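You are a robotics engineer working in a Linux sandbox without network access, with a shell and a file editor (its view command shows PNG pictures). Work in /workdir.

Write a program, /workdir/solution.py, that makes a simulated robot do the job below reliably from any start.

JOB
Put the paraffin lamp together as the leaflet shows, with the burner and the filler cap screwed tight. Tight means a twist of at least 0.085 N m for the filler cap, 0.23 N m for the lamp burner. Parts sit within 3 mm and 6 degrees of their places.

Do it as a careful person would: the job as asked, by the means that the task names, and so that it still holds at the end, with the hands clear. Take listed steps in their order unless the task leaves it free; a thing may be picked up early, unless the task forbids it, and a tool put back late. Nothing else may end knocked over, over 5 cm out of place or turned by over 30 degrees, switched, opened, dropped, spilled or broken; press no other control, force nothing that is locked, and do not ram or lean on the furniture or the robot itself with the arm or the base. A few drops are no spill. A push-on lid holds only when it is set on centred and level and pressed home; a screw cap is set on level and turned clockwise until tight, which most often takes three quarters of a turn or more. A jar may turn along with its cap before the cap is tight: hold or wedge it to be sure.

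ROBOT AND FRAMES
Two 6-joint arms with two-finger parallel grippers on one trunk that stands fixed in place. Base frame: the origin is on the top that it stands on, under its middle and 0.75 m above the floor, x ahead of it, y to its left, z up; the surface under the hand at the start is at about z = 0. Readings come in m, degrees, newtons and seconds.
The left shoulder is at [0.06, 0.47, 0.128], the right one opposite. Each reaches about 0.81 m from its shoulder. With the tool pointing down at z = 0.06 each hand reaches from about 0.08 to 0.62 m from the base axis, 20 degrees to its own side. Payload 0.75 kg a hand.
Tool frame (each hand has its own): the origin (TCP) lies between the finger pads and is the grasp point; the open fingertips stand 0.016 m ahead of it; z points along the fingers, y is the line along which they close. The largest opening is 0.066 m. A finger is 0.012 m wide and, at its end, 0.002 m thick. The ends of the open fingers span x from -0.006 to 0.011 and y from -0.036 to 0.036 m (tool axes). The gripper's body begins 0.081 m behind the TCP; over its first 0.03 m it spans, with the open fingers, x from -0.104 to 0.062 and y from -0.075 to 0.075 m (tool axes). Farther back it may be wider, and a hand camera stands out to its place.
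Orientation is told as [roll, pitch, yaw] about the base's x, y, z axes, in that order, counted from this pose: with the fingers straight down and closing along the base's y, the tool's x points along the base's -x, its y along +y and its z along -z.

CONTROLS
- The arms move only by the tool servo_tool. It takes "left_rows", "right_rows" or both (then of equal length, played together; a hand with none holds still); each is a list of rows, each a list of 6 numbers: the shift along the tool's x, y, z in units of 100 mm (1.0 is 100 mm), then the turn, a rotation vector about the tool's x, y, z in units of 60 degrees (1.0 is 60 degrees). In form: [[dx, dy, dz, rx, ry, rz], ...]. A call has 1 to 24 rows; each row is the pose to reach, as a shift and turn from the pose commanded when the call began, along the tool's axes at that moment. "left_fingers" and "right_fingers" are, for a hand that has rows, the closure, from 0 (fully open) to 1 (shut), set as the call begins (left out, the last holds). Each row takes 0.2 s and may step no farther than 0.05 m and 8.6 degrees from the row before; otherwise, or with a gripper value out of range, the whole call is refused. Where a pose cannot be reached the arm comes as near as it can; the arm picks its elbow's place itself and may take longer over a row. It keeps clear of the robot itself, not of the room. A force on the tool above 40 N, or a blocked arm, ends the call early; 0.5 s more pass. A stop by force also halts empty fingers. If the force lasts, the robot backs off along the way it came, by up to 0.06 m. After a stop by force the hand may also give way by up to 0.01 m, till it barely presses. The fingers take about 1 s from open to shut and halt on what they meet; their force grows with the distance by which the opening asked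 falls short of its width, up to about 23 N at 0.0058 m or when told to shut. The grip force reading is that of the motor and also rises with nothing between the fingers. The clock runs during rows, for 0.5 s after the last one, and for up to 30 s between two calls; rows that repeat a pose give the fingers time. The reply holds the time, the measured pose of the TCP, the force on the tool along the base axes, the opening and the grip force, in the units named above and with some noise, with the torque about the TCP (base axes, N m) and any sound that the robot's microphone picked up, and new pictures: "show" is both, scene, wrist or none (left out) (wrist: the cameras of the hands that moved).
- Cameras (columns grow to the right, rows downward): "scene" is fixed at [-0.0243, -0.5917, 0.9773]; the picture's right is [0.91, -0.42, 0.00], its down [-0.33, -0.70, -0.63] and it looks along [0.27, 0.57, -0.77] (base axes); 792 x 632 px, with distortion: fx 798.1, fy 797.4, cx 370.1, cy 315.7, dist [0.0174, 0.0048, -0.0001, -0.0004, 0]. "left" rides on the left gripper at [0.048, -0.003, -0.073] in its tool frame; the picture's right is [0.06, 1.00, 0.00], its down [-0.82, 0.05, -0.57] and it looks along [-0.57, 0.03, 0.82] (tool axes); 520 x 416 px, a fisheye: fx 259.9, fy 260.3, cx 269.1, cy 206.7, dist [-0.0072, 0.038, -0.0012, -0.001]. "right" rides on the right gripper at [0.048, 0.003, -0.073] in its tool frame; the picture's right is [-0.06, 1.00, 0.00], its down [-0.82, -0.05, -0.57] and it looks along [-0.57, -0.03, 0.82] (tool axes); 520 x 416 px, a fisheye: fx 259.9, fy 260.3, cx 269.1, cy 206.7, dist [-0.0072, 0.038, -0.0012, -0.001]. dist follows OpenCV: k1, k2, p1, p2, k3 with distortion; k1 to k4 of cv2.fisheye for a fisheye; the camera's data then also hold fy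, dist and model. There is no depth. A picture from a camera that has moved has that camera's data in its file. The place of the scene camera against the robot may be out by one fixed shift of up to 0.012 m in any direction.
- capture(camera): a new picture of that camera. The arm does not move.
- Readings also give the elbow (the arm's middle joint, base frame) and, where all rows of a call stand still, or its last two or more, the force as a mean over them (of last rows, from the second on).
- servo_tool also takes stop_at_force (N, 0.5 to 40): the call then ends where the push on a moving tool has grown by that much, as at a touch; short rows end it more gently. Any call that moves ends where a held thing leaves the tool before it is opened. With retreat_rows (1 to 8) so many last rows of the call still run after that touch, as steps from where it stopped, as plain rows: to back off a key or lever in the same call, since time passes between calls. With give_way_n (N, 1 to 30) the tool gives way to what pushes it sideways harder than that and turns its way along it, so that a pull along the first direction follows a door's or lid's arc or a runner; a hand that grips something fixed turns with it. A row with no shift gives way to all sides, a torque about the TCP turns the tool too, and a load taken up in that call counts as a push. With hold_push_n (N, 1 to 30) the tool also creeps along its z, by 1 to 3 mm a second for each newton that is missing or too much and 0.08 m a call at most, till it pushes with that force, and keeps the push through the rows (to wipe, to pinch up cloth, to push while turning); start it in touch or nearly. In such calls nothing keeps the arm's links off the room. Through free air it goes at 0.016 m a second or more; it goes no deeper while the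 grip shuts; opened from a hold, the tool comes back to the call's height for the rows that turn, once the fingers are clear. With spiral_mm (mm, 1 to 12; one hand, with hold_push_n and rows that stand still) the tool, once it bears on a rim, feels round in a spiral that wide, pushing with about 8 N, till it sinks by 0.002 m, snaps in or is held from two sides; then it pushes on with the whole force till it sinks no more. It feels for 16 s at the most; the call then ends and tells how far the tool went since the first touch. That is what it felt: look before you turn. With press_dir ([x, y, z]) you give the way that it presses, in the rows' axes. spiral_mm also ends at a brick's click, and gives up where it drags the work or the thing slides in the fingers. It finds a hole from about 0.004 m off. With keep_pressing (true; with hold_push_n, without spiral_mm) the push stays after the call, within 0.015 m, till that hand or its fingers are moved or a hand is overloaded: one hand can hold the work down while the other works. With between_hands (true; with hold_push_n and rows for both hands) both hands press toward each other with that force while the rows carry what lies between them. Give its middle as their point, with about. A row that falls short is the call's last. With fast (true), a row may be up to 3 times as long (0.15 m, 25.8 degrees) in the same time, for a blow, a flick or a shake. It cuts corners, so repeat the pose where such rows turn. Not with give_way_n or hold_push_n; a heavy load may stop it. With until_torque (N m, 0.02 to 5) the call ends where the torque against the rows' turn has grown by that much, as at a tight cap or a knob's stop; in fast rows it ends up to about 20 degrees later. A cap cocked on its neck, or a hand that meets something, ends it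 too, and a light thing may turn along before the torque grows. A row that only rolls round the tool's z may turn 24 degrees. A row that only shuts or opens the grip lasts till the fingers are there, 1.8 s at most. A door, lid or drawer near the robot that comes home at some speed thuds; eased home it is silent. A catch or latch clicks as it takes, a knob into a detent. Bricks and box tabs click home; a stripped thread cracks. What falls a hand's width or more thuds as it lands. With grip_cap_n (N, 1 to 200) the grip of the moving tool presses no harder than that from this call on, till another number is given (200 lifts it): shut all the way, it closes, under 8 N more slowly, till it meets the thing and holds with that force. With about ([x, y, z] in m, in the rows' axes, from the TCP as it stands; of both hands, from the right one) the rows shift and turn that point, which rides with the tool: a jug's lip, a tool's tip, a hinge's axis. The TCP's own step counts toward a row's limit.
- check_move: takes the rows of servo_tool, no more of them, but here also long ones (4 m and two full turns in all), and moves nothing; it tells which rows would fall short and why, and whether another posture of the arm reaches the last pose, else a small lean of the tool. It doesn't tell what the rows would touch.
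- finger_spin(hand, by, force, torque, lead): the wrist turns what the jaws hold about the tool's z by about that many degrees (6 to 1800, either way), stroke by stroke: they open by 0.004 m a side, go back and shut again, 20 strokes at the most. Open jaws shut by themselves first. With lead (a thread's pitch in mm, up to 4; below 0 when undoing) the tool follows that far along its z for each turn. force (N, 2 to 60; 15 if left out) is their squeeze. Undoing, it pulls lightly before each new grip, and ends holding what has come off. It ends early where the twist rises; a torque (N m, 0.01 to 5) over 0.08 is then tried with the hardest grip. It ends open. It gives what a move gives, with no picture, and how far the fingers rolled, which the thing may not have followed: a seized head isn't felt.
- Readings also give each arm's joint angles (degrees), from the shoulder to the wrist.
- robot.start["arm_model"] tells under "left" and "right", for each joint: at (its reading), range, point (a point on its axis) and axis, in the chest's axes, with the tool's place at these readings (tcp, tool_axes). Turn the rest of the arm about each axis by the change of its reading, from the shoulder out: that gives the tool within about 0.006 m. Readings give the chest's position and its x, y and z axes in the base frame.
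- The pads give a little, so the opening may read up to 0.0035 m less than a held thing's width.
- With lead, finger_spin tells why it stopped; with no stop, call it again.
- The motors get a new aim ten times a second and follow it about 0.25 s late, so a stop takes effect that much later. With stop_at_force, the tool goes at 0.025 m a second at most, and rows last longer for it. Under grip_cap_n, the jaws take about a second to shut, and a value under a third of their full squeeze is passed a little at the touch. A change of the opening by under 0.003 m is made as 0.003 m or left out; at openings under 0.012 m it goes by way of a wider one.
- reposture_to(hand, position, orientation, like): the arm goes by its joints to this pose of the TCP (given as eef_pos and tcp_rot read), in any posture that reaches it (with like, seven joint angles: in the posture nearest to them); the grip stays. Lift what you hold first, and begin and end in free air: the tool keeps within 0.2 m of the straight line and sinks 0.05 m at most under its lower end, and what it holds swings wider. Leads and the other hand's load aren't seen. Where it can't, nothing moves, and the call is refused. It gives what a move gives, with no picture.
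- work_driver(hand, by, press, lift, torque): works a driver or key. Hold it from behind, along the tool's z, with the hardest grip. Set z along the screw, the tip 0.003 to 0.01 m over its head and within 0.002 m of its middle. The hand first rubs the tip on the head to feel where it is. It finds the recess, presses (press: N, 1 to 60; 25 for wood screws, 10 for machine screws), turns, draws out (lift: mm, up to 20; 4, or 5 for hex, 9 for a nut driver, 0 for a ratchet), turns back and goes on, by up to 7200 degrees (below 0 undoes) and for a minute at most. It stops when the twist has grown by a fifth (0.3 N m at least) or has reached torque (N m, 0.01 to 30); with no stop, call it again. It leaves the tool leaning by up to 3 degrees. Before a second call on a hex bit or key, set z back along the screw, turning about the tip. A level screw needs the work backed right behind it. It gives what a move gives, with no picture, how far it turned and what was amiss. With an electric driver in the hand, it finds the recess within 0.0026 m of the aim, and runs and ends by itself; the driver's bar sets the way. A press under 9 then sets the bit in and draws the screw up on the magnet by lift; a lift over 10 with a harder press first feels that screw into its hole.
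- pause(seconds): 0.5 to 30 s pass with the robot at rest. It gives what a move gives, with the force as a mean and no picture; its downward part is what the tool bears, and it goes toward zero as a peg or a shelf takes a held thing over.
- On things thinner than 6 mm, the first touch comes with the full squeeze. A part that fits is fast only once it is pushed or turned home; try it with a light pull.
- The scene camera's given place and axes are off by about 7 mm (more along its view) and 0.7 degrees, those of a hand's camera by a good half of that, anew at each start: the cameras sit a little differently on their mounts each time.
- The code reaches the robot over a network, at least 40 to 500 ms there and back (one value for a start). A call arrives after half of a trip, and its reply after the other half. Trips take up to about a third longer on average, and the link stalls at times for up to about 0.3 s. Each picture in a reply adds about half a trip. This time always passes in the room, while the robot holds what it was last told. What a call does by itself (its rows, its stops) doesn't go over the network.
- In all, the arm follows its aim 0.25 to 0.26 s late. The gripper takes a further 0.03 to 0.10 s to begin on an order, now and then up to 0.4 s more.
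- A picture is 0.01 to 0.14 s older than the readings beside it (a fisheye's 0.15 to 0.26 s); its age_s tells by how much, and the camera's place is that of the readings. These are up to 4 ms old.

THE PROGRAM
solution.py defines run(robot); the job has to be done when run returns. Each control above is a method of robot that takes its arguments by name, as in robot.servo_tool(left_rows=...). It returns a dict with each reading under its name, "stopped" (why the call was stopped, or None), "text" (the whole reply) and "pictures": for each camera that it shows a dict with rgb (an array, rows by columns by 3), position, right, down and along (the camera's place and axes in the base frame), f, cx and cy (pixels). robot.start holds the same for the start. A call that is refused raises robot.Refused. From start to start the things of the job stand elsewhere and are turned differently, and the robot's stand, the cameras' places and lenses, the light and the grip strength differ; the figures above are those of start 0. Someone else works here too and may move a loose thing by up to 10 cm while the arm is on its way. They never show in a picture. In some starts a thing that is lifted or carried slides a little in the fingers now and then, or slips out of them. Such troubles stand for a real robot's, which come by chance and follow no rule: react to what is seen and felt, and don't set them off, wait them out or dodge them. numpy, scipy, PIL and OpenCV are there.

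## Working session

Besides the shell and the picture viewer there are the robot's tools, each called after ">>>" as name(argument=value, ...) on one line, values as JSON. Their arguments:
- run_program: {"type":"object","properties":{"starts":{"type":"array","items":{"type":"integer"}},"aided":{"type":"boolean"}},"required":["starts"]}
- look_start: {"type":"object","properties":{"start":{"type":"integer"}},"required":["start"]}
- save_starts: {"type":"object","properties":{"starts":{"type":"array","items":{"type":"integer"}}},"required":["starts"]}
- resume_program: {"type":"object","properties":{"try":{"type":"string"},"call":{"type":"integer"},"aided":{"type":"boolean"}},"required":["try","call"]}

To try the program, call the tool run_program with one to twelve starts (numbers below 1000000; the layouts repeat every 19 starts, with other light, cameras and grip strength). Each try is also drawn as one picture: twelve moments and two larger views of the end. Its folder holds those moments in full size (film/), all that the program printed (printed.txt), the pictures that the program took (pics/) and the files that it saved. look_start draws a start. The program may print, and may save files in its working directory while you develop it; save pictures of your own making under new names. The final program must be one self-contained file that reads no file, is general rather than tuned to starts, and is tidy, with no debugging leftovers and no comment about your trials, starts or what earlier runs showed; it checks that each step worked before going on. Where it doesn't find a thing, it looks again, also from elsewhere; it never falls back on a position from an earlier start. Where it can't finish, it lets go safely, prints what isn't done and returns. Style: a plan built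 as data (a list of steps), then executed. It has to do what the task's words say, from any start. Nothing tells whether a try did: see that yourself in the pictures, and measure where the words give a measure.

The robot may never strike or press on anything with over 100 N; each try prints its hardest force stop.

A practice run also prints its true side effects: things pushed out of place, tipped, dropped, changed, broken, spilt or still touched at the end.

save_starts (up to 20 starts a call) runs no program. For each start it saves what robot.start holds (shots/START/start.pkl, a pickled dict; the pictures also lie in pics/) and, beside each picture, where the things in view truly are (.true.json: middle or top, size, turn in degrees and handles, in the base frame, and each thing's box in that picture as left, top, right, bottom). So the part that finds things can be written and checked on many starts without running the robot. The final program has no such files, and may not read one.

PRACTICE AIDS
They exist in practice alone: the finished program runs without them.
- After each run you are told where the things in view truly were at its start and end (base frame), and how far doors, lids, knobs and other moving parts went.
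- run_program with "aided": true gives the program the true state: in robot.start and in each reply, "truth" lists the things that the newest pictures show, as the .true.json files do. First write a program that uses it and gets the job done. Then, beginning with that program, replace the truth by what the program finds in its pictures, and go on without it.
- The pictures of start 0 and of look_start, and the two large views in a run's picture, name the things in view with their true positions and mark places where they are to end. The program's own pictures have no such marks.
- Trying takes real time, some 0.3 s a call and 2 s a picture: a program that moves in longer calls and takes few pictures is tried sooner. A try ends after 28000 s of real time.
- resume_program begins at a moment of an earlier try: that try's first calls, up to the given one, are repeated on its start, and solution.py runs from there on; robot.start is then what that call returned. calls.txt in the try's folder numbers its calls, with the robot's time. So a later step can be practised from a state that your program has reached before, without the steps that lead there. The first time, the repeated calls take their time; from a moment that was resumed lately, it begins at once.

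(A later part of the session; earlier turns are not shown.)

View /workdir/tmp/a.png

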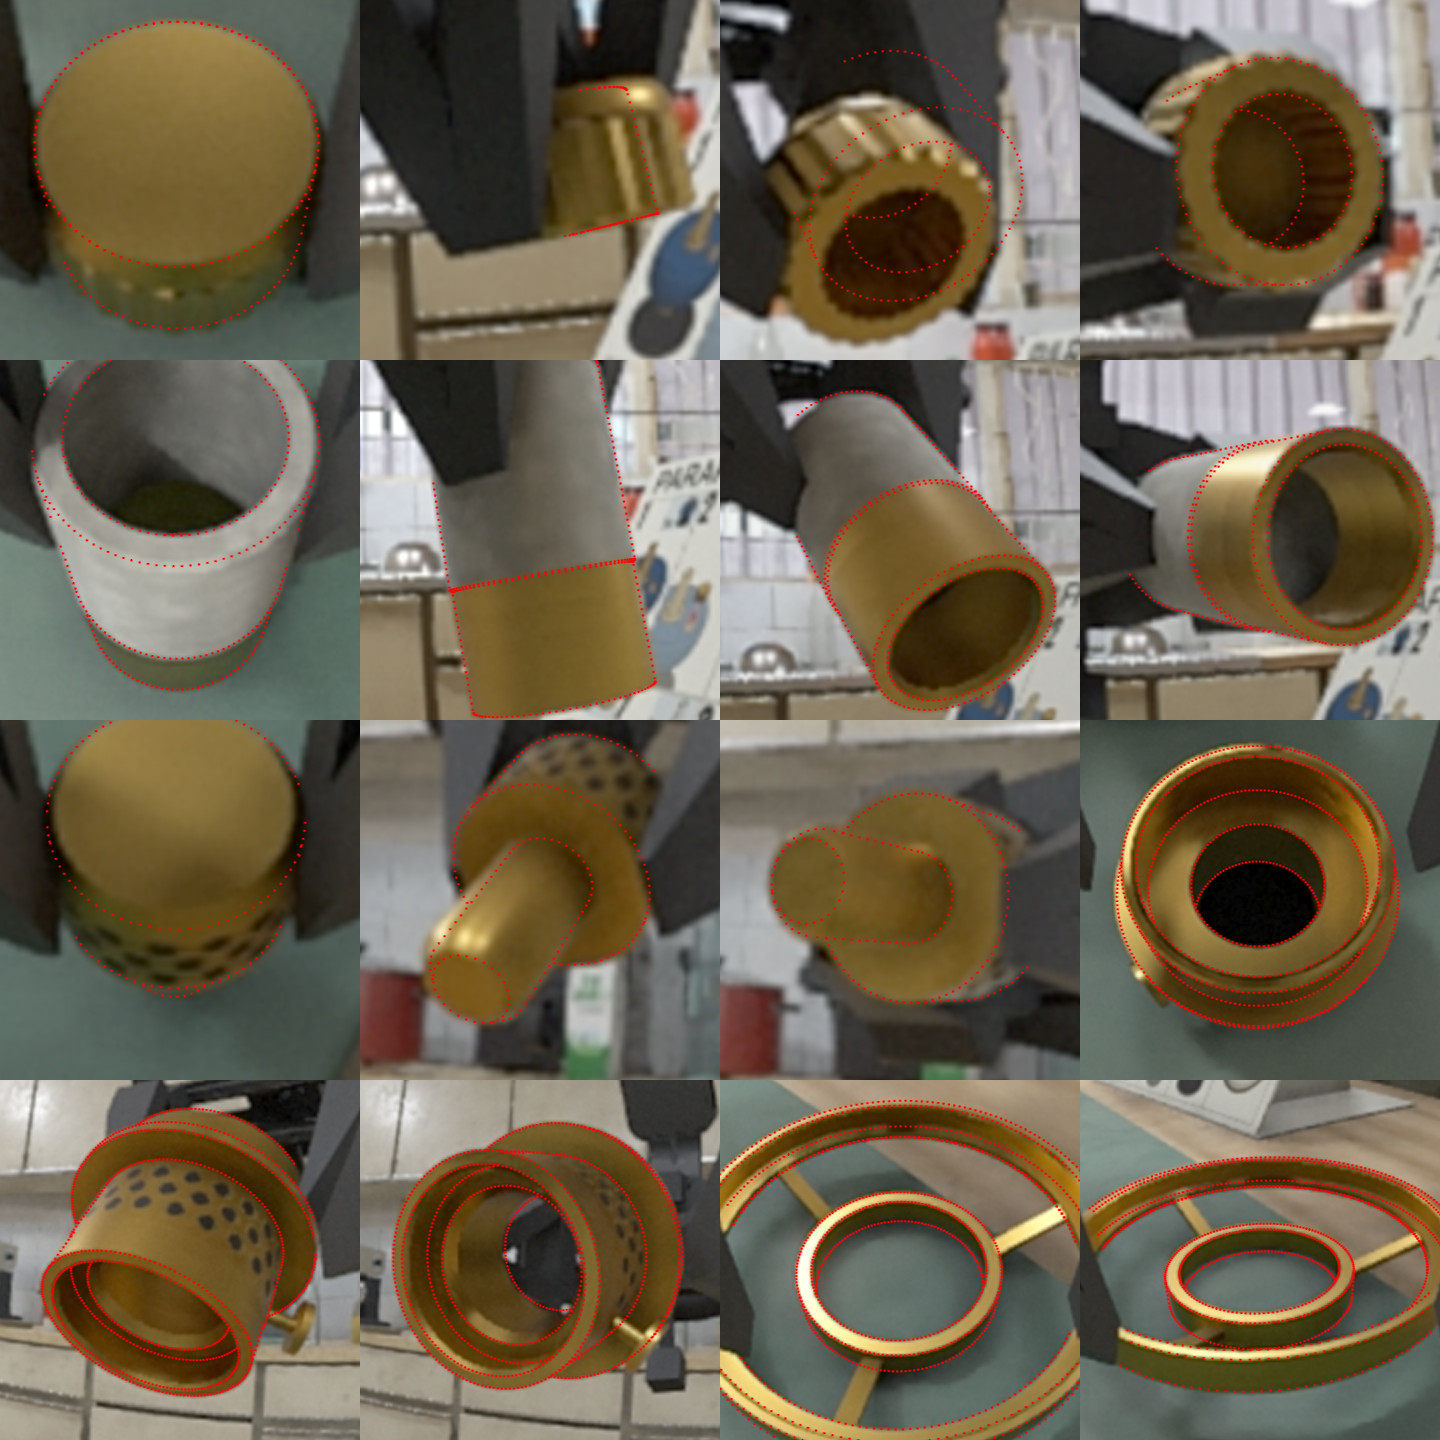

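```bash
cd /workdir && ls -la . src dev runs tmp | head -120
```

```text
.:
total 60
drwxr-xr-x  9 agent agent  4096 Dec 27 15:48 .
drwxr-xr-x 22 root  root   4096 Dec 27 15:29 ..
drwxr-xr-x  2 agent agent  4096 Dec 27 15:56 dev
drwxr-xr-x  2 agent agent  4096 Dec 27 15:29 pics
drwxr-xr-x  6 agent agent  4096 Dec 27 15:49 runs
drwxr-xr-x 21 agent agent  4096 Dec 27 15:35 shots
-rw-r--r--  1 agent agent   900 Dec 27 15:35 show_truth.py
-rw-r--r--  1 agent agent 15509 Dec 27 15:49 solution.py
drwxr-xr-x  2 agent agent  4096 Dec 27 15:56 src
drwxr-xr-x  3 agent agent  4096 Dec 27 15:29 start0
drwxr-xr-x  2 agent agent  4096 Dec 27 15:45 tmp

dev:
total 116
drwxr-xr-x 2 agent agent 4096 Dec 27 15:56 .
drwxr-xr-x 9 agent agent 4096 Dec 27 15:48 ..
-rw-r--r-- 1 agent agent 1624 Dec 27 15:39 arm1.py
-rw-r--r-- 1 agent agent 1265 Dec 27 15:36 base0.py
-rw-r--r-- 1 agent agent 4244 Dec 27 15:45 edge.py
-rw-r--r-- 1 agent agent  910 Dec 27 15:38 fitkin.py
-rw-r--r-- 1 agent agent 2157 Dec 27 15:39 kin.py
-rw-r--r-- 1 agent agent  387 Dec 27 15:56 lib.py
-rw-r--r-- 1 agent agent 1133 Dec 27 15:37 mont.py
-rw-r--r-- 1 agent agent 1064 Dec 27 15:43 plot.py
-rw-r--r-- 1 agent agent 6004 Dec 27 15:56 shapefit.py
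-rw-r--r-- 1 agent agent  475 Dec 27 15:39 t1.py
-rw-r--r-- 1 agent agent 1614 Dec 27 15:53 t10.py
-rw-r--r-- 1 agent agent 2771 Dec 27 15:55 t11.py
-rw-r--r-- 1 agent agent  629 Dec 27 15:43 t2.py
-rw-r--r-- 1 agent agent  425 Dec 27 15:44 t3.py
-rw-r--r-- 1 agent agent  594 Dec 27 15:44 t4.py
-rw-r--r-- 1 agent agent  471 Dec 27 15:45 t5.py
-rw-r--r-- 1 agent agent 3987 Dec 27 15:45 t6.py
-rw-r--r-- 1 agent agent 1634 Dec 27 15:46 t7.py
-rw-r--r-- 1 agent agent 1675 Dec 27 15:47 t8.py
-rw-r--r-- 1 agent agent  811 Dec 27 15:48 t9.py
-rw-r--r-- 1 agent agent  700 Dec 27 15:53 tags.py
-rw-r--r-- 1 agent agent 1949 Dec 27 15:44 vis0.py
-rw-r--r-- 1 agent agent 3743 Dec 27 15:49 x1.py
-rw-r--r-- 1 agent agent 3442 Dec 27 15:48 x_arm.py
-rw-r--r-- 1 agent agent  590 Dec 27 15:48 x_cal0.py

runs:
total 24
drwxr-xr-x 6 agent agent 4096 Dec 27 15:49 .
drwxr-xr-x 9 agent agent 4096 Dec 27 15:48 ..
drwxr-xr-x 3 agent agent 4096 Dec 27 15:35 002_start1
drwxr-xr-x 4 agent agent 4096 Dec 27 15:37 003_start0
drwxr-xr-x 4 agent agent 4096 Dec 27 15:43 004_start0
drwxr-xr-x 4 agent agent 4096 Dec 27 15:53 005_start0

src:
total 40
drwxr-xr-x 2 agent agent 4096 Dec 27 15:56 .
drwxr-xr-x 9 agent agent 4096 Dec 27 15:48 ..
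-rw-r--r-- 1 agent agent 2452 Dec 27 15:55 10_geom.py
-rw-r--r-- 1 agent agent 5319 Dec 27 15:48 20_kin.py
-rw-r--r-- 1 agent agent 4605 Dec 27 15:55 30_shapes.py
-rw-r--r-- 1 agent agent 1412 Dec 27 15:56 35_robot_shapes.py
-rw-r--r-- 1 agent agent 5103 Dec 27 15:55 40_view.py

tmp:
total 19564
drwxr-xr-x 2 agent agent    4096 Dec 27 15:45 .
drwxr-xr-x 9 agent agent    4096 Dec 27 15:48 ..
-rw-r--r-- 1 agent agent 2503470 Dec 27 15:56 a.png
-rw-r--r-- 1 agent agent 1980926 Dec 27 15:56 b.png
-rw-r--r-- 1 agent agent 3338761 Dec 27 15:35 m0.png
-rw-r--r-- 1 agent agent 3143475 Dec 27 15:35 m12.png
-rw-r--r-- 1 agent agent 2485262 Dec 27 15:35 m16.png
-rw-r--r-- 1 agent agent 3172065 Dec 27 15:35 m4.png
-rw-r--r-- 1 agent agent 3121691 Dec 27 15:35 m8.png
-rw-r--r-- 1 agent agent    3212 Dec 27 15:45 mask_left.png
-rw-r--r-- 1 agent agent    2946 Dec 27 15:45 mask_right.png
-rw-r--r-- 1 agent agent  114258 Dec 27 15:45 p90_left.png
-rw-r--r-- 1 agent agent  116182 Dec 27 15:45 p90_right.png
-rw-r--r-- 1 agent agent   20449 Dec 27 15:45 poses4.pkl
```

```bash
cd /workdir && cat src/10_geom.py src/20_kin.py
```

```text
import numpy as np
import cv2
from scipy import ndimage as ndi
from scipy.spatial import ConvexHull
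from scipy.spatial.transform import Rotation

MM = 1e-3
DEG = np.pi / 180
EX, EY, EZ = np.eye(3)
DOWN = np.diag([-1.0, 1.0, -1.0])


# ---------------------------------------------------------------- geometry

def norm(v):
    return np.linalg.norm(v, axis=-1)


def unit(v):
    v = np.asarray(v, float)
    return v / (norm(v)[..., None] + 1e-12)


def wrap(a):
    return (a + np.pi) % (2 * np.pi) - np.pi


def rx(a):
    c, s = np.cos(a), np.sin(a)
    return np.array([[1, 0, 0], [0, c, -s], [0, s, c]])


def ry(a):
    c, s = np.cos(a), np.sin(a)
    return np.array([[c, 0, s], [0, 1, 0], [-s, 0, c]])


def rz(a):
    c, s = np.cos(a), np.sin(a)
    return np.array([[c, -s, 0], [s, c, 0], [0, 0, 1]])


def exp(v):
    return cv2.Rodrigues(np.array(v, float))[0]


def log(R):
    return Rotation.from_matrix(R).as_rotvec()


def swing(a, b):
    """The least rotation that turns direction a into direction b."""
    a, b = unit(a), unit(b)
    axis = np.cross(a, b)
    if norm(axis) < 1e-9:
        axis = np.cross(a, EX if abs(a[0]) < 0.9 else EY) * 1e-9
    return exp(unit(axis * 1e6) * np.arctan2(norm(axis), a @ b))


def angle(a, b):
    return np.arccos(np.clip(unit(a) @ unit(b), -1, 1))


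class Pose:
    """A rigid transform: position p and axes R."""

    def __init__(self, p=(0, 0, 0), R=None):
        self.p = np.array(p, float)
        self.R = np.eye(3) if R is None else np.array(R, float)

    def __mul__(self, other):
        return Pose(self.p + self.R @ other.p, self.R @ other.R)

    def __call__(self, points):
        return np.asarray(points, float) @ self.R.T + self.p

    @property
    def z(self):
        return self.R[:, 2]

    def inv(self):
        return Pose(-self.R.T @ self.p, self.R.T)

    def local(self, points):
        return (np.asarray(points, float) - self.p) @ self.R

    def shifted(self, d):
        return Pose(self.p + d, self.R)

    def nudged(self, d):
        """Shifted by d[:3] and turned about its origin by d[3:], in the outer axes."""
        return Pose(self.p + d[:3], exp(d[3:]) @ self.R)

    def to(self, other):
        return np.r_[other.p - self.p, log(other.R @ self.R.T)]


def tool_axes(heading, lean=0.0, spin=0.0):
    """Fingers leaning from straight down toward a heading, then rolled about themselves."""
    return rz(heading) @ ry(-lean) @ DOWN @ rz(spin)


# ---------------------------------------------------------------- arm kinematics

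UPPER_ARM = np.array([0.05955, 0.0, 0.3])
FOREARM, HAND = 0.3, 0.1997
LOW = np.array([-175, -104, 2, -175, -105, -175]) * DEG
HIGH = np.array([175, 70, 178, 175, 126, 175]) * DEG


class Kinematics:
    """One arm as it is read, and as it truly stands once its errors are estimated.

    The errors are: 6 joint offsets, the base's shift (3) and tilt (2), the camera's
    shift (3) and turn (3) on its mount, 4 sags under gravity and 3 link lengths.
    """

    SPREAD = np.r_[np.array([2, 1.5, 1.5, 2, 2, 3.5]) * DEG, 8 * MM, 8 * MM, 4 * MM,
                   0.3 * DEG, 0.3 * DEG, [3 * MM] * 3, [0.4 * DEG] * 3,
                   np.array([0.1, 0.15, 0.4, 0.4]) * DEG, [0.7 * MM] * 3]

    def __init__(self, shoulder, signs, mount):
        self.shoulder, self.signs, self.mount = shoulder, signs, mount
        self.errors = np.zeros(len(self.SPREAD))

    def chain(self, q, errors=None):
        """The tool's pose, and a point on and the direction of each joint's axis."""
        q = q * self.signs
        base, upper, fore, A = self.shoulder, UPPER_ARM, FOREARM, rz(q[0])
        if errors is not None:
            base = base + errors[6:9]
            upper = upper + [errors[21], 0, errors[22]]
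            fore = fore + errors[23]
            A = rx(errors[9]) @ ry(errors[10]) @ A
        B = A @ ry(q[1])
        C = B @ ry(q[2])
        D = C @ rz(q[3])
        E = D @ ry(q[4])
        elbow = base + B @ upper
        wrist = elbow + C[:, 2] * fore
        axes = np.array([A[:, 2], B[:, 1], C[:, 1], D[:, 2], E[:, 1], E[:, 2]])
        return (Pose(wrist + E[:, 2] * HAND, E @ rz(q[5])),
                np.array([base, base, elbow, wrist, wrist, wrist]), axes * self.signs[:, None])

    def read(self, q):
        return self.chain(q)[0]

    def gravity(self, q):
        """Rough torque of the arm's weight on each joint."""
        tool, at, axes = self.chain(q)
        torque = np.zeros(6)
        for mass, centre, last in ((0.8, (at[1] + at[2]) / 2, 2), (0.75, (at[2] + at[3]) / 2, 3),
                                   (1.0, (at[3] + tool.p) / 2, 6)):
            arm = centre - at[:last]
            torque[:last] += 9.81 * mass * (arm[:, 0] * axes[:last, 1] - arm[:, 1] * axes[:last, 0])
        return torque

    def true_chain(self, q):
        e = self.errors
        return self.chain(q + e[:6] + np.r_[0, e[17:21], 0] * self.gravity(q), e)

    def tool(self, q):
        return self.true_chain(q)[0]

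    def camera_mount(self):
        return self.mount.nudged(self.errors[11:17])

    def camera(self, q):
        """The camera's true pose and how it moves with each error."""
        tool, at, axes = self.true_chain(q)
        cam = tool * self.camera_mount()
        J = np.zeros((6, len(self.errors)))
        J[:3, :6], J[3:, :6] = np.cross(axes, cam.p - at).T, axes.T
        J[:3, 6:9] = np.eye(3)
        J[:3, 9:11], J[3:, 9:11] = np.cross([EX, EY], cam.p - at[0]).T, np.eye(3)[:, :2]
        J[:3, 11:14] = J[3:, 14:17] = tool.R
        J[:, 17:21] = J[:, 1:5] * self.gravity(q)[1:5]
        link = rz(q[0] * self.signs[0]) @ ry(q[1])
        J[:3, 21:24] = np.c_[link[:, 0], link[:, 2], unit(at[3] - at[2])]
        return cam, J

    def solve_read(self, pose, near):
        """Joint readings at which the tool reads as this pose, or None."""
        w = pose.p - pose.z * HAND - self.shoulder
        reach, upper = np.hypot(w[0], w[1]), norm(UPPER_ARM)
        c = (w @ w - upper ** 2 - FOREARM ** 2) / (2 * upper * FOREARM)
        if abs(c) >= 1:
            return None
        bend, crank = np.arccos(c), np.arctan2(UPPER_ARM[0], UPPER_ARM[2])
        q0 = np.arctan2(w[1], w[0])
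        q1 = np.arctan2(reach, w[2]) - crank - np.arctan2(FOREARM * np.sin(bend), upper + FOREARM * c)
        M = (rz(q0) @ ry(q1 + bend + crank)).T @ pose.R
        q3, q4, q5 = (np.arctan2(M[1, 2], M[0, 2]), np.arccos(np.clip(M[2, 2], -1, 1)),
                      np.arctan2(M[2, 1], -M[2, 0]))
        both = np.array([[q0, q1, bend + crank, q3, q4, q5],
                         [q0, q1, bend + crank, wrap(q3 + np.pi), -q4, wrap(q5 + np.pi)]]) * self.signs
        return both[np.argmin(np.abs(both - near)[:, 3:5].sum(1))]

    def solve(self, pose, near, margin=2.5 * DEG):
        """Joint readings that truly put the tool at this pose, or None beyond the limits."""
        q = self.solve_read(pose, near)
        for _ in range(3):
            if q is None:
                return None
            q = self.solve_read(pose * self.tool(q).inv() * self.read(q), q)
        if q is None or np.any(q < LOW + margin) or np.any(q > HIGH - margin):
            return None
        return q

    def calibrate(self, sights):
        """Fit the errors to (joints, camera pose seen, its information matrix) triples."""
        for _ in range(2):
            H = np.diag(self.SPREAD ** -2.0)
            g = -H @ self.errors
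            for q, seen, info in sights:
                cam, J = self.camera(q)
                miss = cam.to(seen)
                W = info / (1 + miss @ info @ miss / 20 * (len(sights) > 4))
                H += J.T @ W @ J
                g += J.T @ W @ miss
            self.errors = self.errors + np.linalg.solve(H, g)
        self.cover = np.linalg.inv(H)
```

```bash
cd /workdir && cat src/30_shapes.py src/35_robot_shapes.py src/40_view.py
```

```text
# ---------------------------------------------------------------- solids

class Lathe:
    """A solid of revolution about z; its outline (r, z in mm) runs with the material on its left."""

    def __init__(self, outline, marks=(), clear=False):
        self.P = np.array(outline, float) * MM
        self.D = np.diff(self.P, axis=0)
        self.N = unit(self.D[:, ::-1] * [1, -1])
        self.sharp = np.r_[False, (self.N[1:] * self.N[:-1]).sum(1) < np.cos(40 * DEG), False]
        self.sharp[list(marks)] = True
        self.clear = clear
        self.radius, self.height = self.P.max(0)

    def hit(self, o, d):
        """How far each ray from o goes before it meets the surface."""
        far = np.full(len(d), np.inf)
        middle = np.array([0, 0, self.height / 2]) - o
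        near = middle @ middle - (d @ middle) ** 2 < self.radius ** 2 + self.height ** 2 / 4
        d = d[near]
        (r0, z0), (dr, dz) = self.P[:-1].T, self.D.T
        dz = np.where(np.abs(dz) < 1e-5, 1e-5, dz)
        e, f = r0 + dr / dz * (o[2] - z0), dr / dz * d[:, 2:]
        a = d[:, :1] ** 2 + d[:, 1:2] ** 2 - f * f + 1e-18
        b = o[0] * d[:, :1] + o[1] * d[:, 1:2] - e * f
        disc = b * b - a * (o[0] ** 2 + o[1] ** 2 - e * e)
        root = np.sqrt(np.maximum(disc, 0))
        t = np.stack([-b - root, -b + root]) / a
        u = (o[2] + t * d[:, 2:] - z0) / dz
        far[near] = np.where((disc >= 0) & (u >= 0) & (u <= 1) & (t > 0), t, np.inf).min((0, 2))
        return far

    def edges(self, o, step):
        """Points and tangents of the creases and limbs that are seen from o."""
        rho = max(np.hypot(o[0], o[1]), 1e-9)
        where, turn, limb = [], [], []
        for i in np.flatnonzero(self.P[1:-1, 0] > 0) + 1:
            r, z = self.P[i]
            n = int(np.clip(2 * np.pi * r / step, 12, 200))
            a = (np.arange(n) + 0.5) * 2 * np.pi / n
            front = self.N[i - 1:i + 1, :1] * (rho * np.cos(a) - r) + self.N[i - 1:i + 1, 1:] * (o[2] - z) > 0
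            a = a[(front[0] != front[1]) | (self.sharp[i] & (front[0] | self.clear))]
            where.append(np.full(len(a), float(i)))
            turn.append(a)
            limb.append(np.zeros(len(a), bool))
        for j in np.flatnonzero(self.N[:, 0] > 0.02):
            r, z = self.P[j]
            c = (r - self.N[j, 1] * (o[2] - z) / self.N[j, 0]) / rho
            if abs(c) < 1:
                n = int(max(1, norm(self.D[j]) * rho / np.hypot(rho, o[2] - z) / step))
                where.append(np.tile(j + (np.arange(n) + 0.5) / n, 2))
                turn.append(np.repeat([np.arccos(c), -np.arccos(c)], n))
                limb.append(np.ones(2 * n, bool))
        where, limb = np.concatenate(where), np.concatenate(limb)
        turn = np.concatenate(turn) + np.arctan2(o[1], o[0])
        r, z = (np.interp(where, np.arange(len(self.P)), column) for column in self.P.T)
        c, s, along = np.cos(turn), np.sin(turn), unit(self.D[where.astype(int)])
        X = np.c_[r * c, r * s, z]
        T = np.where(limb[:, None], np.c_[along[:, 0] * c, along[:, 0] * s, along[:, 1]], np.c_[-s, c, 0 * c])
        seen = self.clear | (self.hit(o, unit(X - o)) > norm(X - o) - 1.2 * MM)
        self.where = where[seen]
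        return X[seen], T[seen]

    def distance(self, X):
        """Signed distance of points from the surface."""
        Q = np.c_[np.hypot(X[:, 0], X[:, 1]), X[:, 2]][:, None] - self.P[:-1]
        u = np.clip((Q * self.D).sum(2) / (self.D ** 2).sum(1), 0, 1)
        gap = norm(Q - u[..., None] * self.D).min(1)
        dz = np.where(self.D[:, 1] == 0, 1e-12, self.D[:, 1])
        v = Q[..., 1] / dz
        inside = ((v >= 0) & (v < 1) & (v * self.D[:, 0] > Q[..., 0])).sum(1) % 2 == 1
        return np.where(inside, -gap, gap)


class Convex:
    """The convex hull of some corners (mm)."""

    def __init__(self, corners):
        self.corners = np.array(corners, float) * MM
        self.planes = np.unique(ConvexHull(self.corners).equations.round(7), axis=0)

    @classmethod
    def box(cls, xs, ys, zs):
        return cls([(x, y, z) for x in xs for y in ys for z in zs])

    def hit(self, o, d, grow=0.0):
        inside = grow - (self.planes[:, :3] @ o + self.planes[:, 3])
        rate = d @ self.planes[:, :3].T
        t = inside / np.where(np.abs(rate) < 1e-12, 1e-12, rate)
        enter = np.where(rate < 0, t, -np.inf).max(1)
        leave = np.where(rate < 0, np.inf, t).min(1)
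        return np.where((enter < leave) & (enter > 0), enter, np.inf)

    def distance(self, X):
        return (X @ self.planes[:, :3].T + self.planes[:, 3]).max(1)


FINGER = [(-2, 0, 15.5), (7.4, 0, 15.5), (-2, 2.7, 15.5), (7.4, 2.7, 15.5), (-24, 6, -43), (20.5, 6, -43),
          (-24, 27, -43), (20, 27, -43)]
KNUCKLE = [(x, y, z) for x, z in ((-24, -43), (20.5, -43), (-30, -60), (30, -54), (-24, -82), (24, -82))
           for y in (6, 28)]
FINGERS = [(side, Convex(np.array(piece) * [1, side, 1])) for side in (-1, 1) for piece in (FINGER, KNUCKLE)]
PALM = [Convex.box((-36, 34), (-75, 75), (-122, -81)), Convex.box((-106, -36), (-25, 25), (-140, -81)),
        Convex.box((30, 64), (-16, 16), (-108, -79)), Convex.box((-36, 36), (-36, 36), (-225, -122))]
LINKS = [Convex.box((-45, 45), (-48, 48), (-40, 330)), Convex.box((-35, 85), (-45, 45), (0, 335)),
         Convex.box((-205, 105), (-105, 105), (-128, -95)), Convex.box((-70, 70), (-70, 70), (-95, 25))]


def hand_solids(tool, opening):
    fingers = [(solid, tool * Pose([0, side * opening / 2, 0])) for side, solid in FINGERS]
    return fingers + [(solid, tool) for solid in PALM]


def link_solids(at, axes):
    """Forearm, upper arm and base, from the joints' points and axes."""
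    y, fore, upper = axes[1], unit(at[3] - at[2]), unit(at[2] - at[1])
    upper = exp(y * -np.arctan2(UPPER_ARM[0], UPPER_ARM[2])) @ upper
    poses = [Pose(at[2], np.c_[np.cross(y, fore), y, fore]), Pose(at[1], np.c_[np.cross(y, upper), y, upper]),
             Pose(at[0]), Pose(at[0])]
    return list(zip(LINKS, poses))


# ---------------------------------------------------------------- pictures

class View:
    """A picture with its lens and the pose of its camera."""

    def __init__(self, picture):
        self.rgb = np.asarray(picture["rgb"])
        u, _, v = np.linalg.svd(np.array([picture["right"], picture["down"], picture["along"]]).T)
        self.pose = Pose(picture["position"], u @ v)
        self.f = np.array([picture["f"], picture.get("fy", picture["f"])])
        self.c = np.array([picture["cx"], picture["cy"]])
        self.k = np.r_[picture.get("dist", []), np.zeros(5)]
        self.fisheye = picture.get("model") == "fisheye"
        self.size = np.array(self.rgb.shape[1::-1])
        L = np.log(cv2.GaussianBlur(self.rgb.astype(np.float32), (0, 0), 0.7) + 14)
        self.tones = np.dstack([L.mean(2), L[..., 1] - L[..., 0], L[..., 2] - L[..., 1]])
        self.screens = []

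    def project(self, X):
        Y, k = self.pose.local(X), self.k
        if self.fisheye:
            r = np.hypot(Y[..., 0], Y[..., 1]) + 1e-12
            t = np.minimum(np.arctan2(r, Y[..., 2]), 1.6)
            u = t * t
            gain = t * (1 + u * (k[0] + u * (k[1] + u * (k[2] + u * k[3])))) / r
            return Y[..., :2] * gain[..., None] * self.f + self.c
        x, y = (Y[..., i] / np.maximum(Y[..., 2], 1e-3) for i in (0, 1))
        u = np.minimum(x * x + y * y, 2)
        gain = 1 + u * (k[0] + u * (k[1] + u * k[4]))
        return np.stack([x * gain + 2 * k[2] * x * y + k[3] * (u + 2 * x * x),
                         y * gain + k[2] * (u + 2 * y * y) + 2 * k[3] * x * y], -1) * self.f + self.c

    def rays(self, uv):
        d, k = (np.asarray(uv, float) - self.c) / self.f, self.k
        r = norm(d) + 1e-12
        t = np.linspace(0, 1.5, 400)
        if self.fisheye:
            t = np.interp(r, t * np.polyval([k[3], k[2], k[1], k[0], 1], t * t), t)
        else:
            t = np.arctan(np.interp(r, t * np.polyval([k[4], k[1], k[0], 1], t * t), t))
        return np.concatenate([d * (np.sin(t) / r)[..., None], np.cos(t)[..., None]], -1) @ self.pose.R.T

    def covers(self, uv, rim=3):
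        inside = np.all((uv > rim) & (uv < self.size - 1 - rim), -1)
        return inside & (norm((uv - self.c) / self.f) < 1.1)

    def sees(self, X, bodies=(), grow=1.2 * MM):
        """Which points are in the picture and hidden by neither the robot nor these bodies."""
        seen = self.covers(self.project(X))
        o = self.pose.p
        for solid, pose in self.screens + [(b.solid, b.pose) for b in bodies if not b.solid.clear]:
            if not seen.any():
                break
            to = X[seen] - o
            d = unit(to) @ pose.R
            far = solid.hit(pose.local(o), d, grow) if isinstance(solid, Convex) else solid.hit(pose.local(o), d)
            seen[seen] = far > norm(to) - 1.5 * MM
        return seen

    def sample(self, image, uv):
        """Bilinear values of an image at pixels (rows, columns, 2)."""
        return cv2.remap(image, uv.astype(np.float32), None, cv2.INTER_LINEAR, borderMode=cv2.BORDER_REPLICATE)


class Edges:
    """Model edge points in one view, with the picture's contrast along each one's normal."""

    def __init__(self, view, X, T, reach):
        self.view, self.X = view, X
        self.uv = view.project(X)
        along = unit(view.project(X + T * 1e-5) - self.uv)
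        self.n = along[:, ::-1] * [1, -1]
        self.slope = ((view.project(X[:, None] + np.eye(3) * 1e-5) - self.uv[:, None]) * self.n[:, None]).sum(2) * 1e5
        steps = np.arange(-reach - 1, reach + 1.1, 0.5)
        tones = view.sample(view.tones, self.uv[:, None] + self.n[:, None] * steps[:, None])
        self.steps, self.change = steps[2:-2], (tones[:, 4:] - tones[:, :-4]) / 2
        self.strength = norm(self.change * [0.6, 1, 1])

    def jacobian(self, pivot):
        """Pixels along the normal for a shift of the points and their turn about the pivot."""
        return np.c_[self.slope, np.cross(self.X - pivot, self.slope)]

    def nearest(self, sigma, floor=0.02):
        """Offset of the likeliest edge near each point, and its weight."""
        a, b, c = self.strength[:, :-2], self.strength[:, 1:-1], self.strength[:, 2:]
        steps = self.steps[1:-1]
        merit = np.where((b >= a) & (b > c) & (b > floor), np.sqrt(b) * np.exp(-(steps / sigma) ** 2 / 4.5), 0)
        i, j = np.arange(len(b)), merit.argmax(1)
        a, b, c = a[i, j], b[i, j], c[i, j]
        offset = steps[j] + 0.25 * (a - c) / np.minimum(a - 2 * b + c, -1e-9)
        return offset, (merit[i, j] > 0) * np.minimum(b / (4 * floor), 1) / (1 + (offset / sigma) ** 2) ** 2

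    def merit(self, moves, blur, top=0.12):
        """Summed contrast under the points after each of many moves (pixels along the normals)."""
        field = np.minimum(self.strength, top) / top
        field = ndi.gaussian_filter1d(ndi.maximum_filter1d(field, 1 + 2 * int(blur), axis=1), 2 * blur, axis=1)
        at = np.clip(np.rint((moves - self.steps[0]) * 2).astype(int), 0, len(self.steps) - 1)
        return field[np.arange(len(field)), at].sum(1)
```

```bash
cd /workdir && cat dev/lib.py dev/x_arm.py dev/x_cal0.py dev/x1.py
```

```text
import glob,json
for f in ['src/10_geom.py','src/20_kin.py','src/30_shapes.py','src/35_robot_shapes.py','src/40_view.py','dev/x_arm.py','dev/x_cal0.py']: exec(compile(open('/workdir/'+f).read(),f,'exec'))
from mont import mont
from vis0 import draw
np.set_printoptions(precision=2,suppress=True,linewidth=200)
def start(s): return pickle.load(open(f'/workdir/shots/{s}/start.pkl','rb'))
import pickle,time
def read_pose(r,h):
    return Pose(r[h+'_eef_pos'],Rotation.from_euler('xyz',r[h+'_tcp_rot'],degrees=True).as_matrix()@DOWN)
def pic_pose(p):
    u,_,v=np.linalg.svd(np.array([p['right'],p['down'],p['along']]).T);return Pose(p['position'],u@v)
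def make_kin(start,h):
    m=start['arm_model'][h]
    sg=np.array([-1,1,1,-1,1,-1.]) if m['axis'][0][2]<0 else np.ones(6)
    return Kinematics(np.array(m['point'][1])+[0,0,.128],sg,read_pose(start,h).inv()*pic_pose(start['pictures'][h]))
def joints(k,r,h):
    q=np.delete(r[h+'_joint angles'],2)*DEG;f=k.solve_read(read_pose(r,h),q)
    return f if f is not None and np.abs(f-q).max()<.4*DEG else q
LOG=[]
class Arm:
    def __init__(s,robot,h):
        s.robot=robot;s.h=h;s.r=robot.start;s.kin=make_kin(s.r,h);s.q=joints(s.kin,s.r,h)
        s.cmd=read_pose(s.r,h);s.qc=s.q.copy();s.bias=np.zeros(6);s.dir=np.zeros(6)
    def pose(s): return s.kin.tool(s.q)
    def band(s,q):
        G=s.kin.gravity(q)
        return np.array([0,.15+.13*G[1],.4,0,.6*G[4],0])*DEG,np.array([.16,.25+.1*abs(G[1]),.45,.12,.22,.17])*DEG
    def sync(s):
        T=read_pose(s.r,s.h);rp=[float(x) for x in s.r[s.h+'_tcp_rot']]
        r=s.robot.reposture_to(hand=s.h,position=[float(x) for x in T.p],orientation=rp,like=s.r[s.h+'_joint angles']);s.cmd=T;s.qc=s.q.copy();s.take(r)
    def take(s,r):
        s.r=r;s.q=joints(s.kin,r,s.h);r['cmd']=(s.h,s.qc.copy(),s.q.copy());LOG.append(r)
    def send(s,QC,**k):
        P=[s.kin.read(q) for q in QC];I=s.cmd.inv()
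        rows=[[float(x) for x in np.r_[(I*p).p*10,log((I*p).R)/DEG/60]] for p in P]
        if 'fingers' in k: k[s.h+'_fingers']=k.pop('fingers')
        r=s.robot.servo_tool(**{s.h+'_rows':rows},**k);s.cmd=P[-1];s.qc=QC[-1]
        if r['stopped'] or 'out of reach' in r['text']:
            print('!!',r['stopped'],[l for l in r['text'].split('\n') if 'reach' in l]);s.cmd=read_pose(r,s.h);s.qc=joints(s.kin,r,s.h)
        s.take(r);return r
    def follow(s,Q,hold=1,learn=True,**k):
        QC=[];prev=s.q.copy();q0=s.q.copy()
        for q in Q:
            m=np.abs(q-prev)>.04*DEG;s.dir[m]=np.sign(q-prev)[m];prev=np.where(m,q,prev)
            b,d=s.band(q);QC.append(q-b-s.bias+d*s.dir)
        QC+=[QC[-1]]*hold
        while len(QC)>24: s.send(QC[:20]);QC=QC[20:]
        r=s.send(QC,**k);r['goal']=Q[-1];r['dir']=s.dir.copy();r['bias']=s.bias.copy()
        if learn and not r['stopped']:
            moved=(s.q-q0)*s.dir>.12*DEG
            s.bias+=np.where(moved,.6,.25)*np.clip(s.q-Q[-1],-.5*DEG,.5*DEG)
        return r
    def line(s,T,v=.03,w=6,**k):
        A=s.pose();d=A.to(T);n=int(max(1,np.ceil(norm(d[:3])/v),np.ceil(norm(d[3:])/DEG/w)));Q=[];q=s.q
        ts=list(np.arange(1,n+1)/n)
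        if n>1 and v>.01: ts=ts[:-1]+[1-.35/n,1-.1/n,1]
        for t in ts:
            q=s.kin.solve(A.nudged(d*t),q)
            if q is None: print('infeasible',s.h,T.p);return None
            Q.append(q)
        return s.follow(Q,**k)
    def settle(s,T,tol=.5*MM,n=3):
        e=[]
        for _ in range(n):
            e.append(norm(s.pose().p-T.p))
            if e[-1]<tol: break
            s.line(T)
        print('settle',np.round(np.array(e+[norm(s.pose().p-T.p)])*1e3,1))
    def grip(s,f,n=5,**k): return s.send([s.qc]*n,fingers=f,**k)
    def shot(s,tag):
        r=s.robot.capture(camera=s.h);r['tag']=tag;r['shot']={a.h:(a.q.copy(),a.r[a.h+'_opening']) for a in ARMS};LOG.append(r);return r
ARMS=[]
CAL0={'left': [5.6345e-05, 0.0031051, -0.012252, 0.00068984, -0.0080015, 0.050729, -0.0052272, 0.00091717, 0.000774, 0.0015709, -0.0044476, -0.0032188, -0.00064111, 0.0016915, -0.0015503, 0.0025011, -0.00046051, 0.00010677, 0.00082398, -0.00044633, -0.00076822, 0.00017166, 0.00063079, 0.00084167], 'right': [0.00082409, 0.009535, 0.0016049, -0.0055293, 0.0039209, 0.037423, -0.00083982, -0.0010412, 0.0028401, 0.0025433, -0.0069101, 0.00059639, 0.0017464, -0.0037613, 0.0037663, -0.00076088, 3.4061e-05, -0.00022465, -0.00087223, 0.0038266, 0.0028362, 6.7651e-05, 0.00025766, 0.00044033]}
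def look_pose(A,target,head,pitch,dist,up=10):
    d=rz(head*DEG)@ry(pitch*DEG)@EX
    R=tool_axes(head*DEG,(55-pitch+up)*DEG)
    m=A.kin.camera_mount();return Pose(np.array(target)-d*dist-R@m.p,R)
def run(robot):
    L=Arm(robot,'left');R=Arm(robot,'right');ARMS.extend([L,R])
    for A in ARMS:
        A.kin.errors=np.array(CAL0[A.h]);t=A.r['clock'];A.sync();print(A.r['text'],A.r['clock']-t)
    tr={t['name']:t for t in robot.start['truth']}
    D=np.array([.43,.13,.24])
    try:
        L.line(Pose([.3,.25,.27],tool_axes(-40*DEG,10*DEG)));L.line(Pose(D,tool_axes(-45*DEG,10*DEG)))
        R.line(Pose([.38,-.15,.24],tool_axes(50*DEG,40*DEG)))
        R.line(look_pose(R,D+[0,0,.02],65,0,.15))
        for sp in (0,-20,-65,-110,70):
            L.line(Pose(D,tool_axes(-45*DEG,10*DEG,sp*DEG)));R.shot('empty')
        L.line(Pose(D,tool_axes(-45*DEG,10*DEG,-20*DEG)))
        for f in (0,.2,.4,.6,.8,1):
            r=L.grip(f);print(f,r['left_opening'],r['left_gripper_force']);L.shot('own%g'%f)
        R.shot('shut');L.grip(0)
        def show(A,B,name,dz,dist,cap,spin=0,off=(0,0),low=.02,leans=(10,50,85),open_=0):
            t=tr[name];top=np.array(t['centre'][:2]+[t['foot_top_z'][1]])+[off[0],off[1],0]
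            az=np.arctan2(*(top-A.kin.shoulder)[1::-1]);G=Pose(top-[0,0,dz],tool_axes(az,0,spin*DEG))
            hi=Pose([top[0],top[1],.21],G.R)
            if A.line(hi,fingers=open_) is None: A.line(Pose(hi.p,tool_axes(az,20*DEG,spin*DEG)),fingers=open_)
            P=G.shifted([0,0,dz+.025]);A.line(P);A.settle(P);A.shot(name+' above')
            A.line(G,v=.008,learn=False);A.settle(G);A.shot(name+' around')
            r=A.grip(1,8,grip_cap_n=cap);print(name,'open',r[A.h+'_opening'],'F',r[A.h+'_gripper_force']);A.shot(name+' gripped')
            A.line(G.shifted([0,0,.03]),v=.01)
            if A.line(hi) is None: A.line(Pose(hi.p,tool_axes(az,20*DEG,spin*DEG)))
            s=1 if A is L else -1
            DD=D if A is L else np.array([.43,-.05,.24])
            A.line(Pose((hi.p+DD)/2*[1,1,0]+[0,0,.28],tool_axes(az,20*DEG,spin*DEG)))
            for lean in leans:
                T=Pose(DD+[0,0,.03*(lean>20)],tool_axes(-s*(45 if lean<20 else 80)*DEG,lean*DEG,spin*DEG))
                B.line(look_pose(B,T.p+T.z*low,s*70,0 if lean<20 else -8,dist))
                if A.line(T): B.shot(name+' shown');print('  open',A.r[A.h+'_opening'])
            A.shot(name+' own')
            B.line(B.pose().shifted([0,-s*.06,0]))
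            A.line(Pose((hi.p+DD)/2*[1,1,0]+[0,0,.28],tool_axes(az,20*DEG,spin*DEG)))
            if A.line(hi) is None: A.line(Pose(hi.p,tool_axes(az,20*DEG,spin*DEG)))
            A.line(G.shifted([0,0,.015]));A.line(G.shifted([0,0,.001]),v=.005,learn=False);A.grip(0);A.line(G.shifted([0,0,.04]),v=.01)
            if A.line(hi) is None: A.line(Pose(hi.p,tool_axes(az,20*DEG,spin*DEG)))
        R.line(R.pose().shifted([0,-.06,0]))
        L.line(Pose([.3,.3,.27],tool_axes(-30*DEG,10*DEG)))
        show(L,R,'filler cap',-.004,.115,12,low=.01)
        show(L,R,'round wick',.002,.125,8,low=.03)
        show(L,R,'lamp chimney',.010,.17,12,low=.06)
        show(L,R,'opal lamp shade',-.004,.19,23,low=.04,leans=(10,40))
        L.line(Pose([.38,.25,.27],tool_axes(-50*DEG,40*DEG)))
        R.line(Pose([.36,-.2,.25],tool_axes(50*DEG,20*DEG)))
        show(R,L,'flame spreader',-.004,.115,12,low=.02)
        show(R,L,'lamp burner',-.006,.13,20,low=.03)
        R.line(Pose([.36,-.2,.2],tool_axes(50*DEG,20*DEG)))
        c=np.array([.426,-.089,.03])
        for head,pitch,dist in ((50,80,.16),(50,50,.17),(60,30,.19),(30,30,.19),(80,45,.17)):
            if R.line(look_pose(R,c,head,pitch,dist,0)): R.shot('ring')
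    finally:
        pickle.dump(LOG,open('log.pkl','wb'))
```

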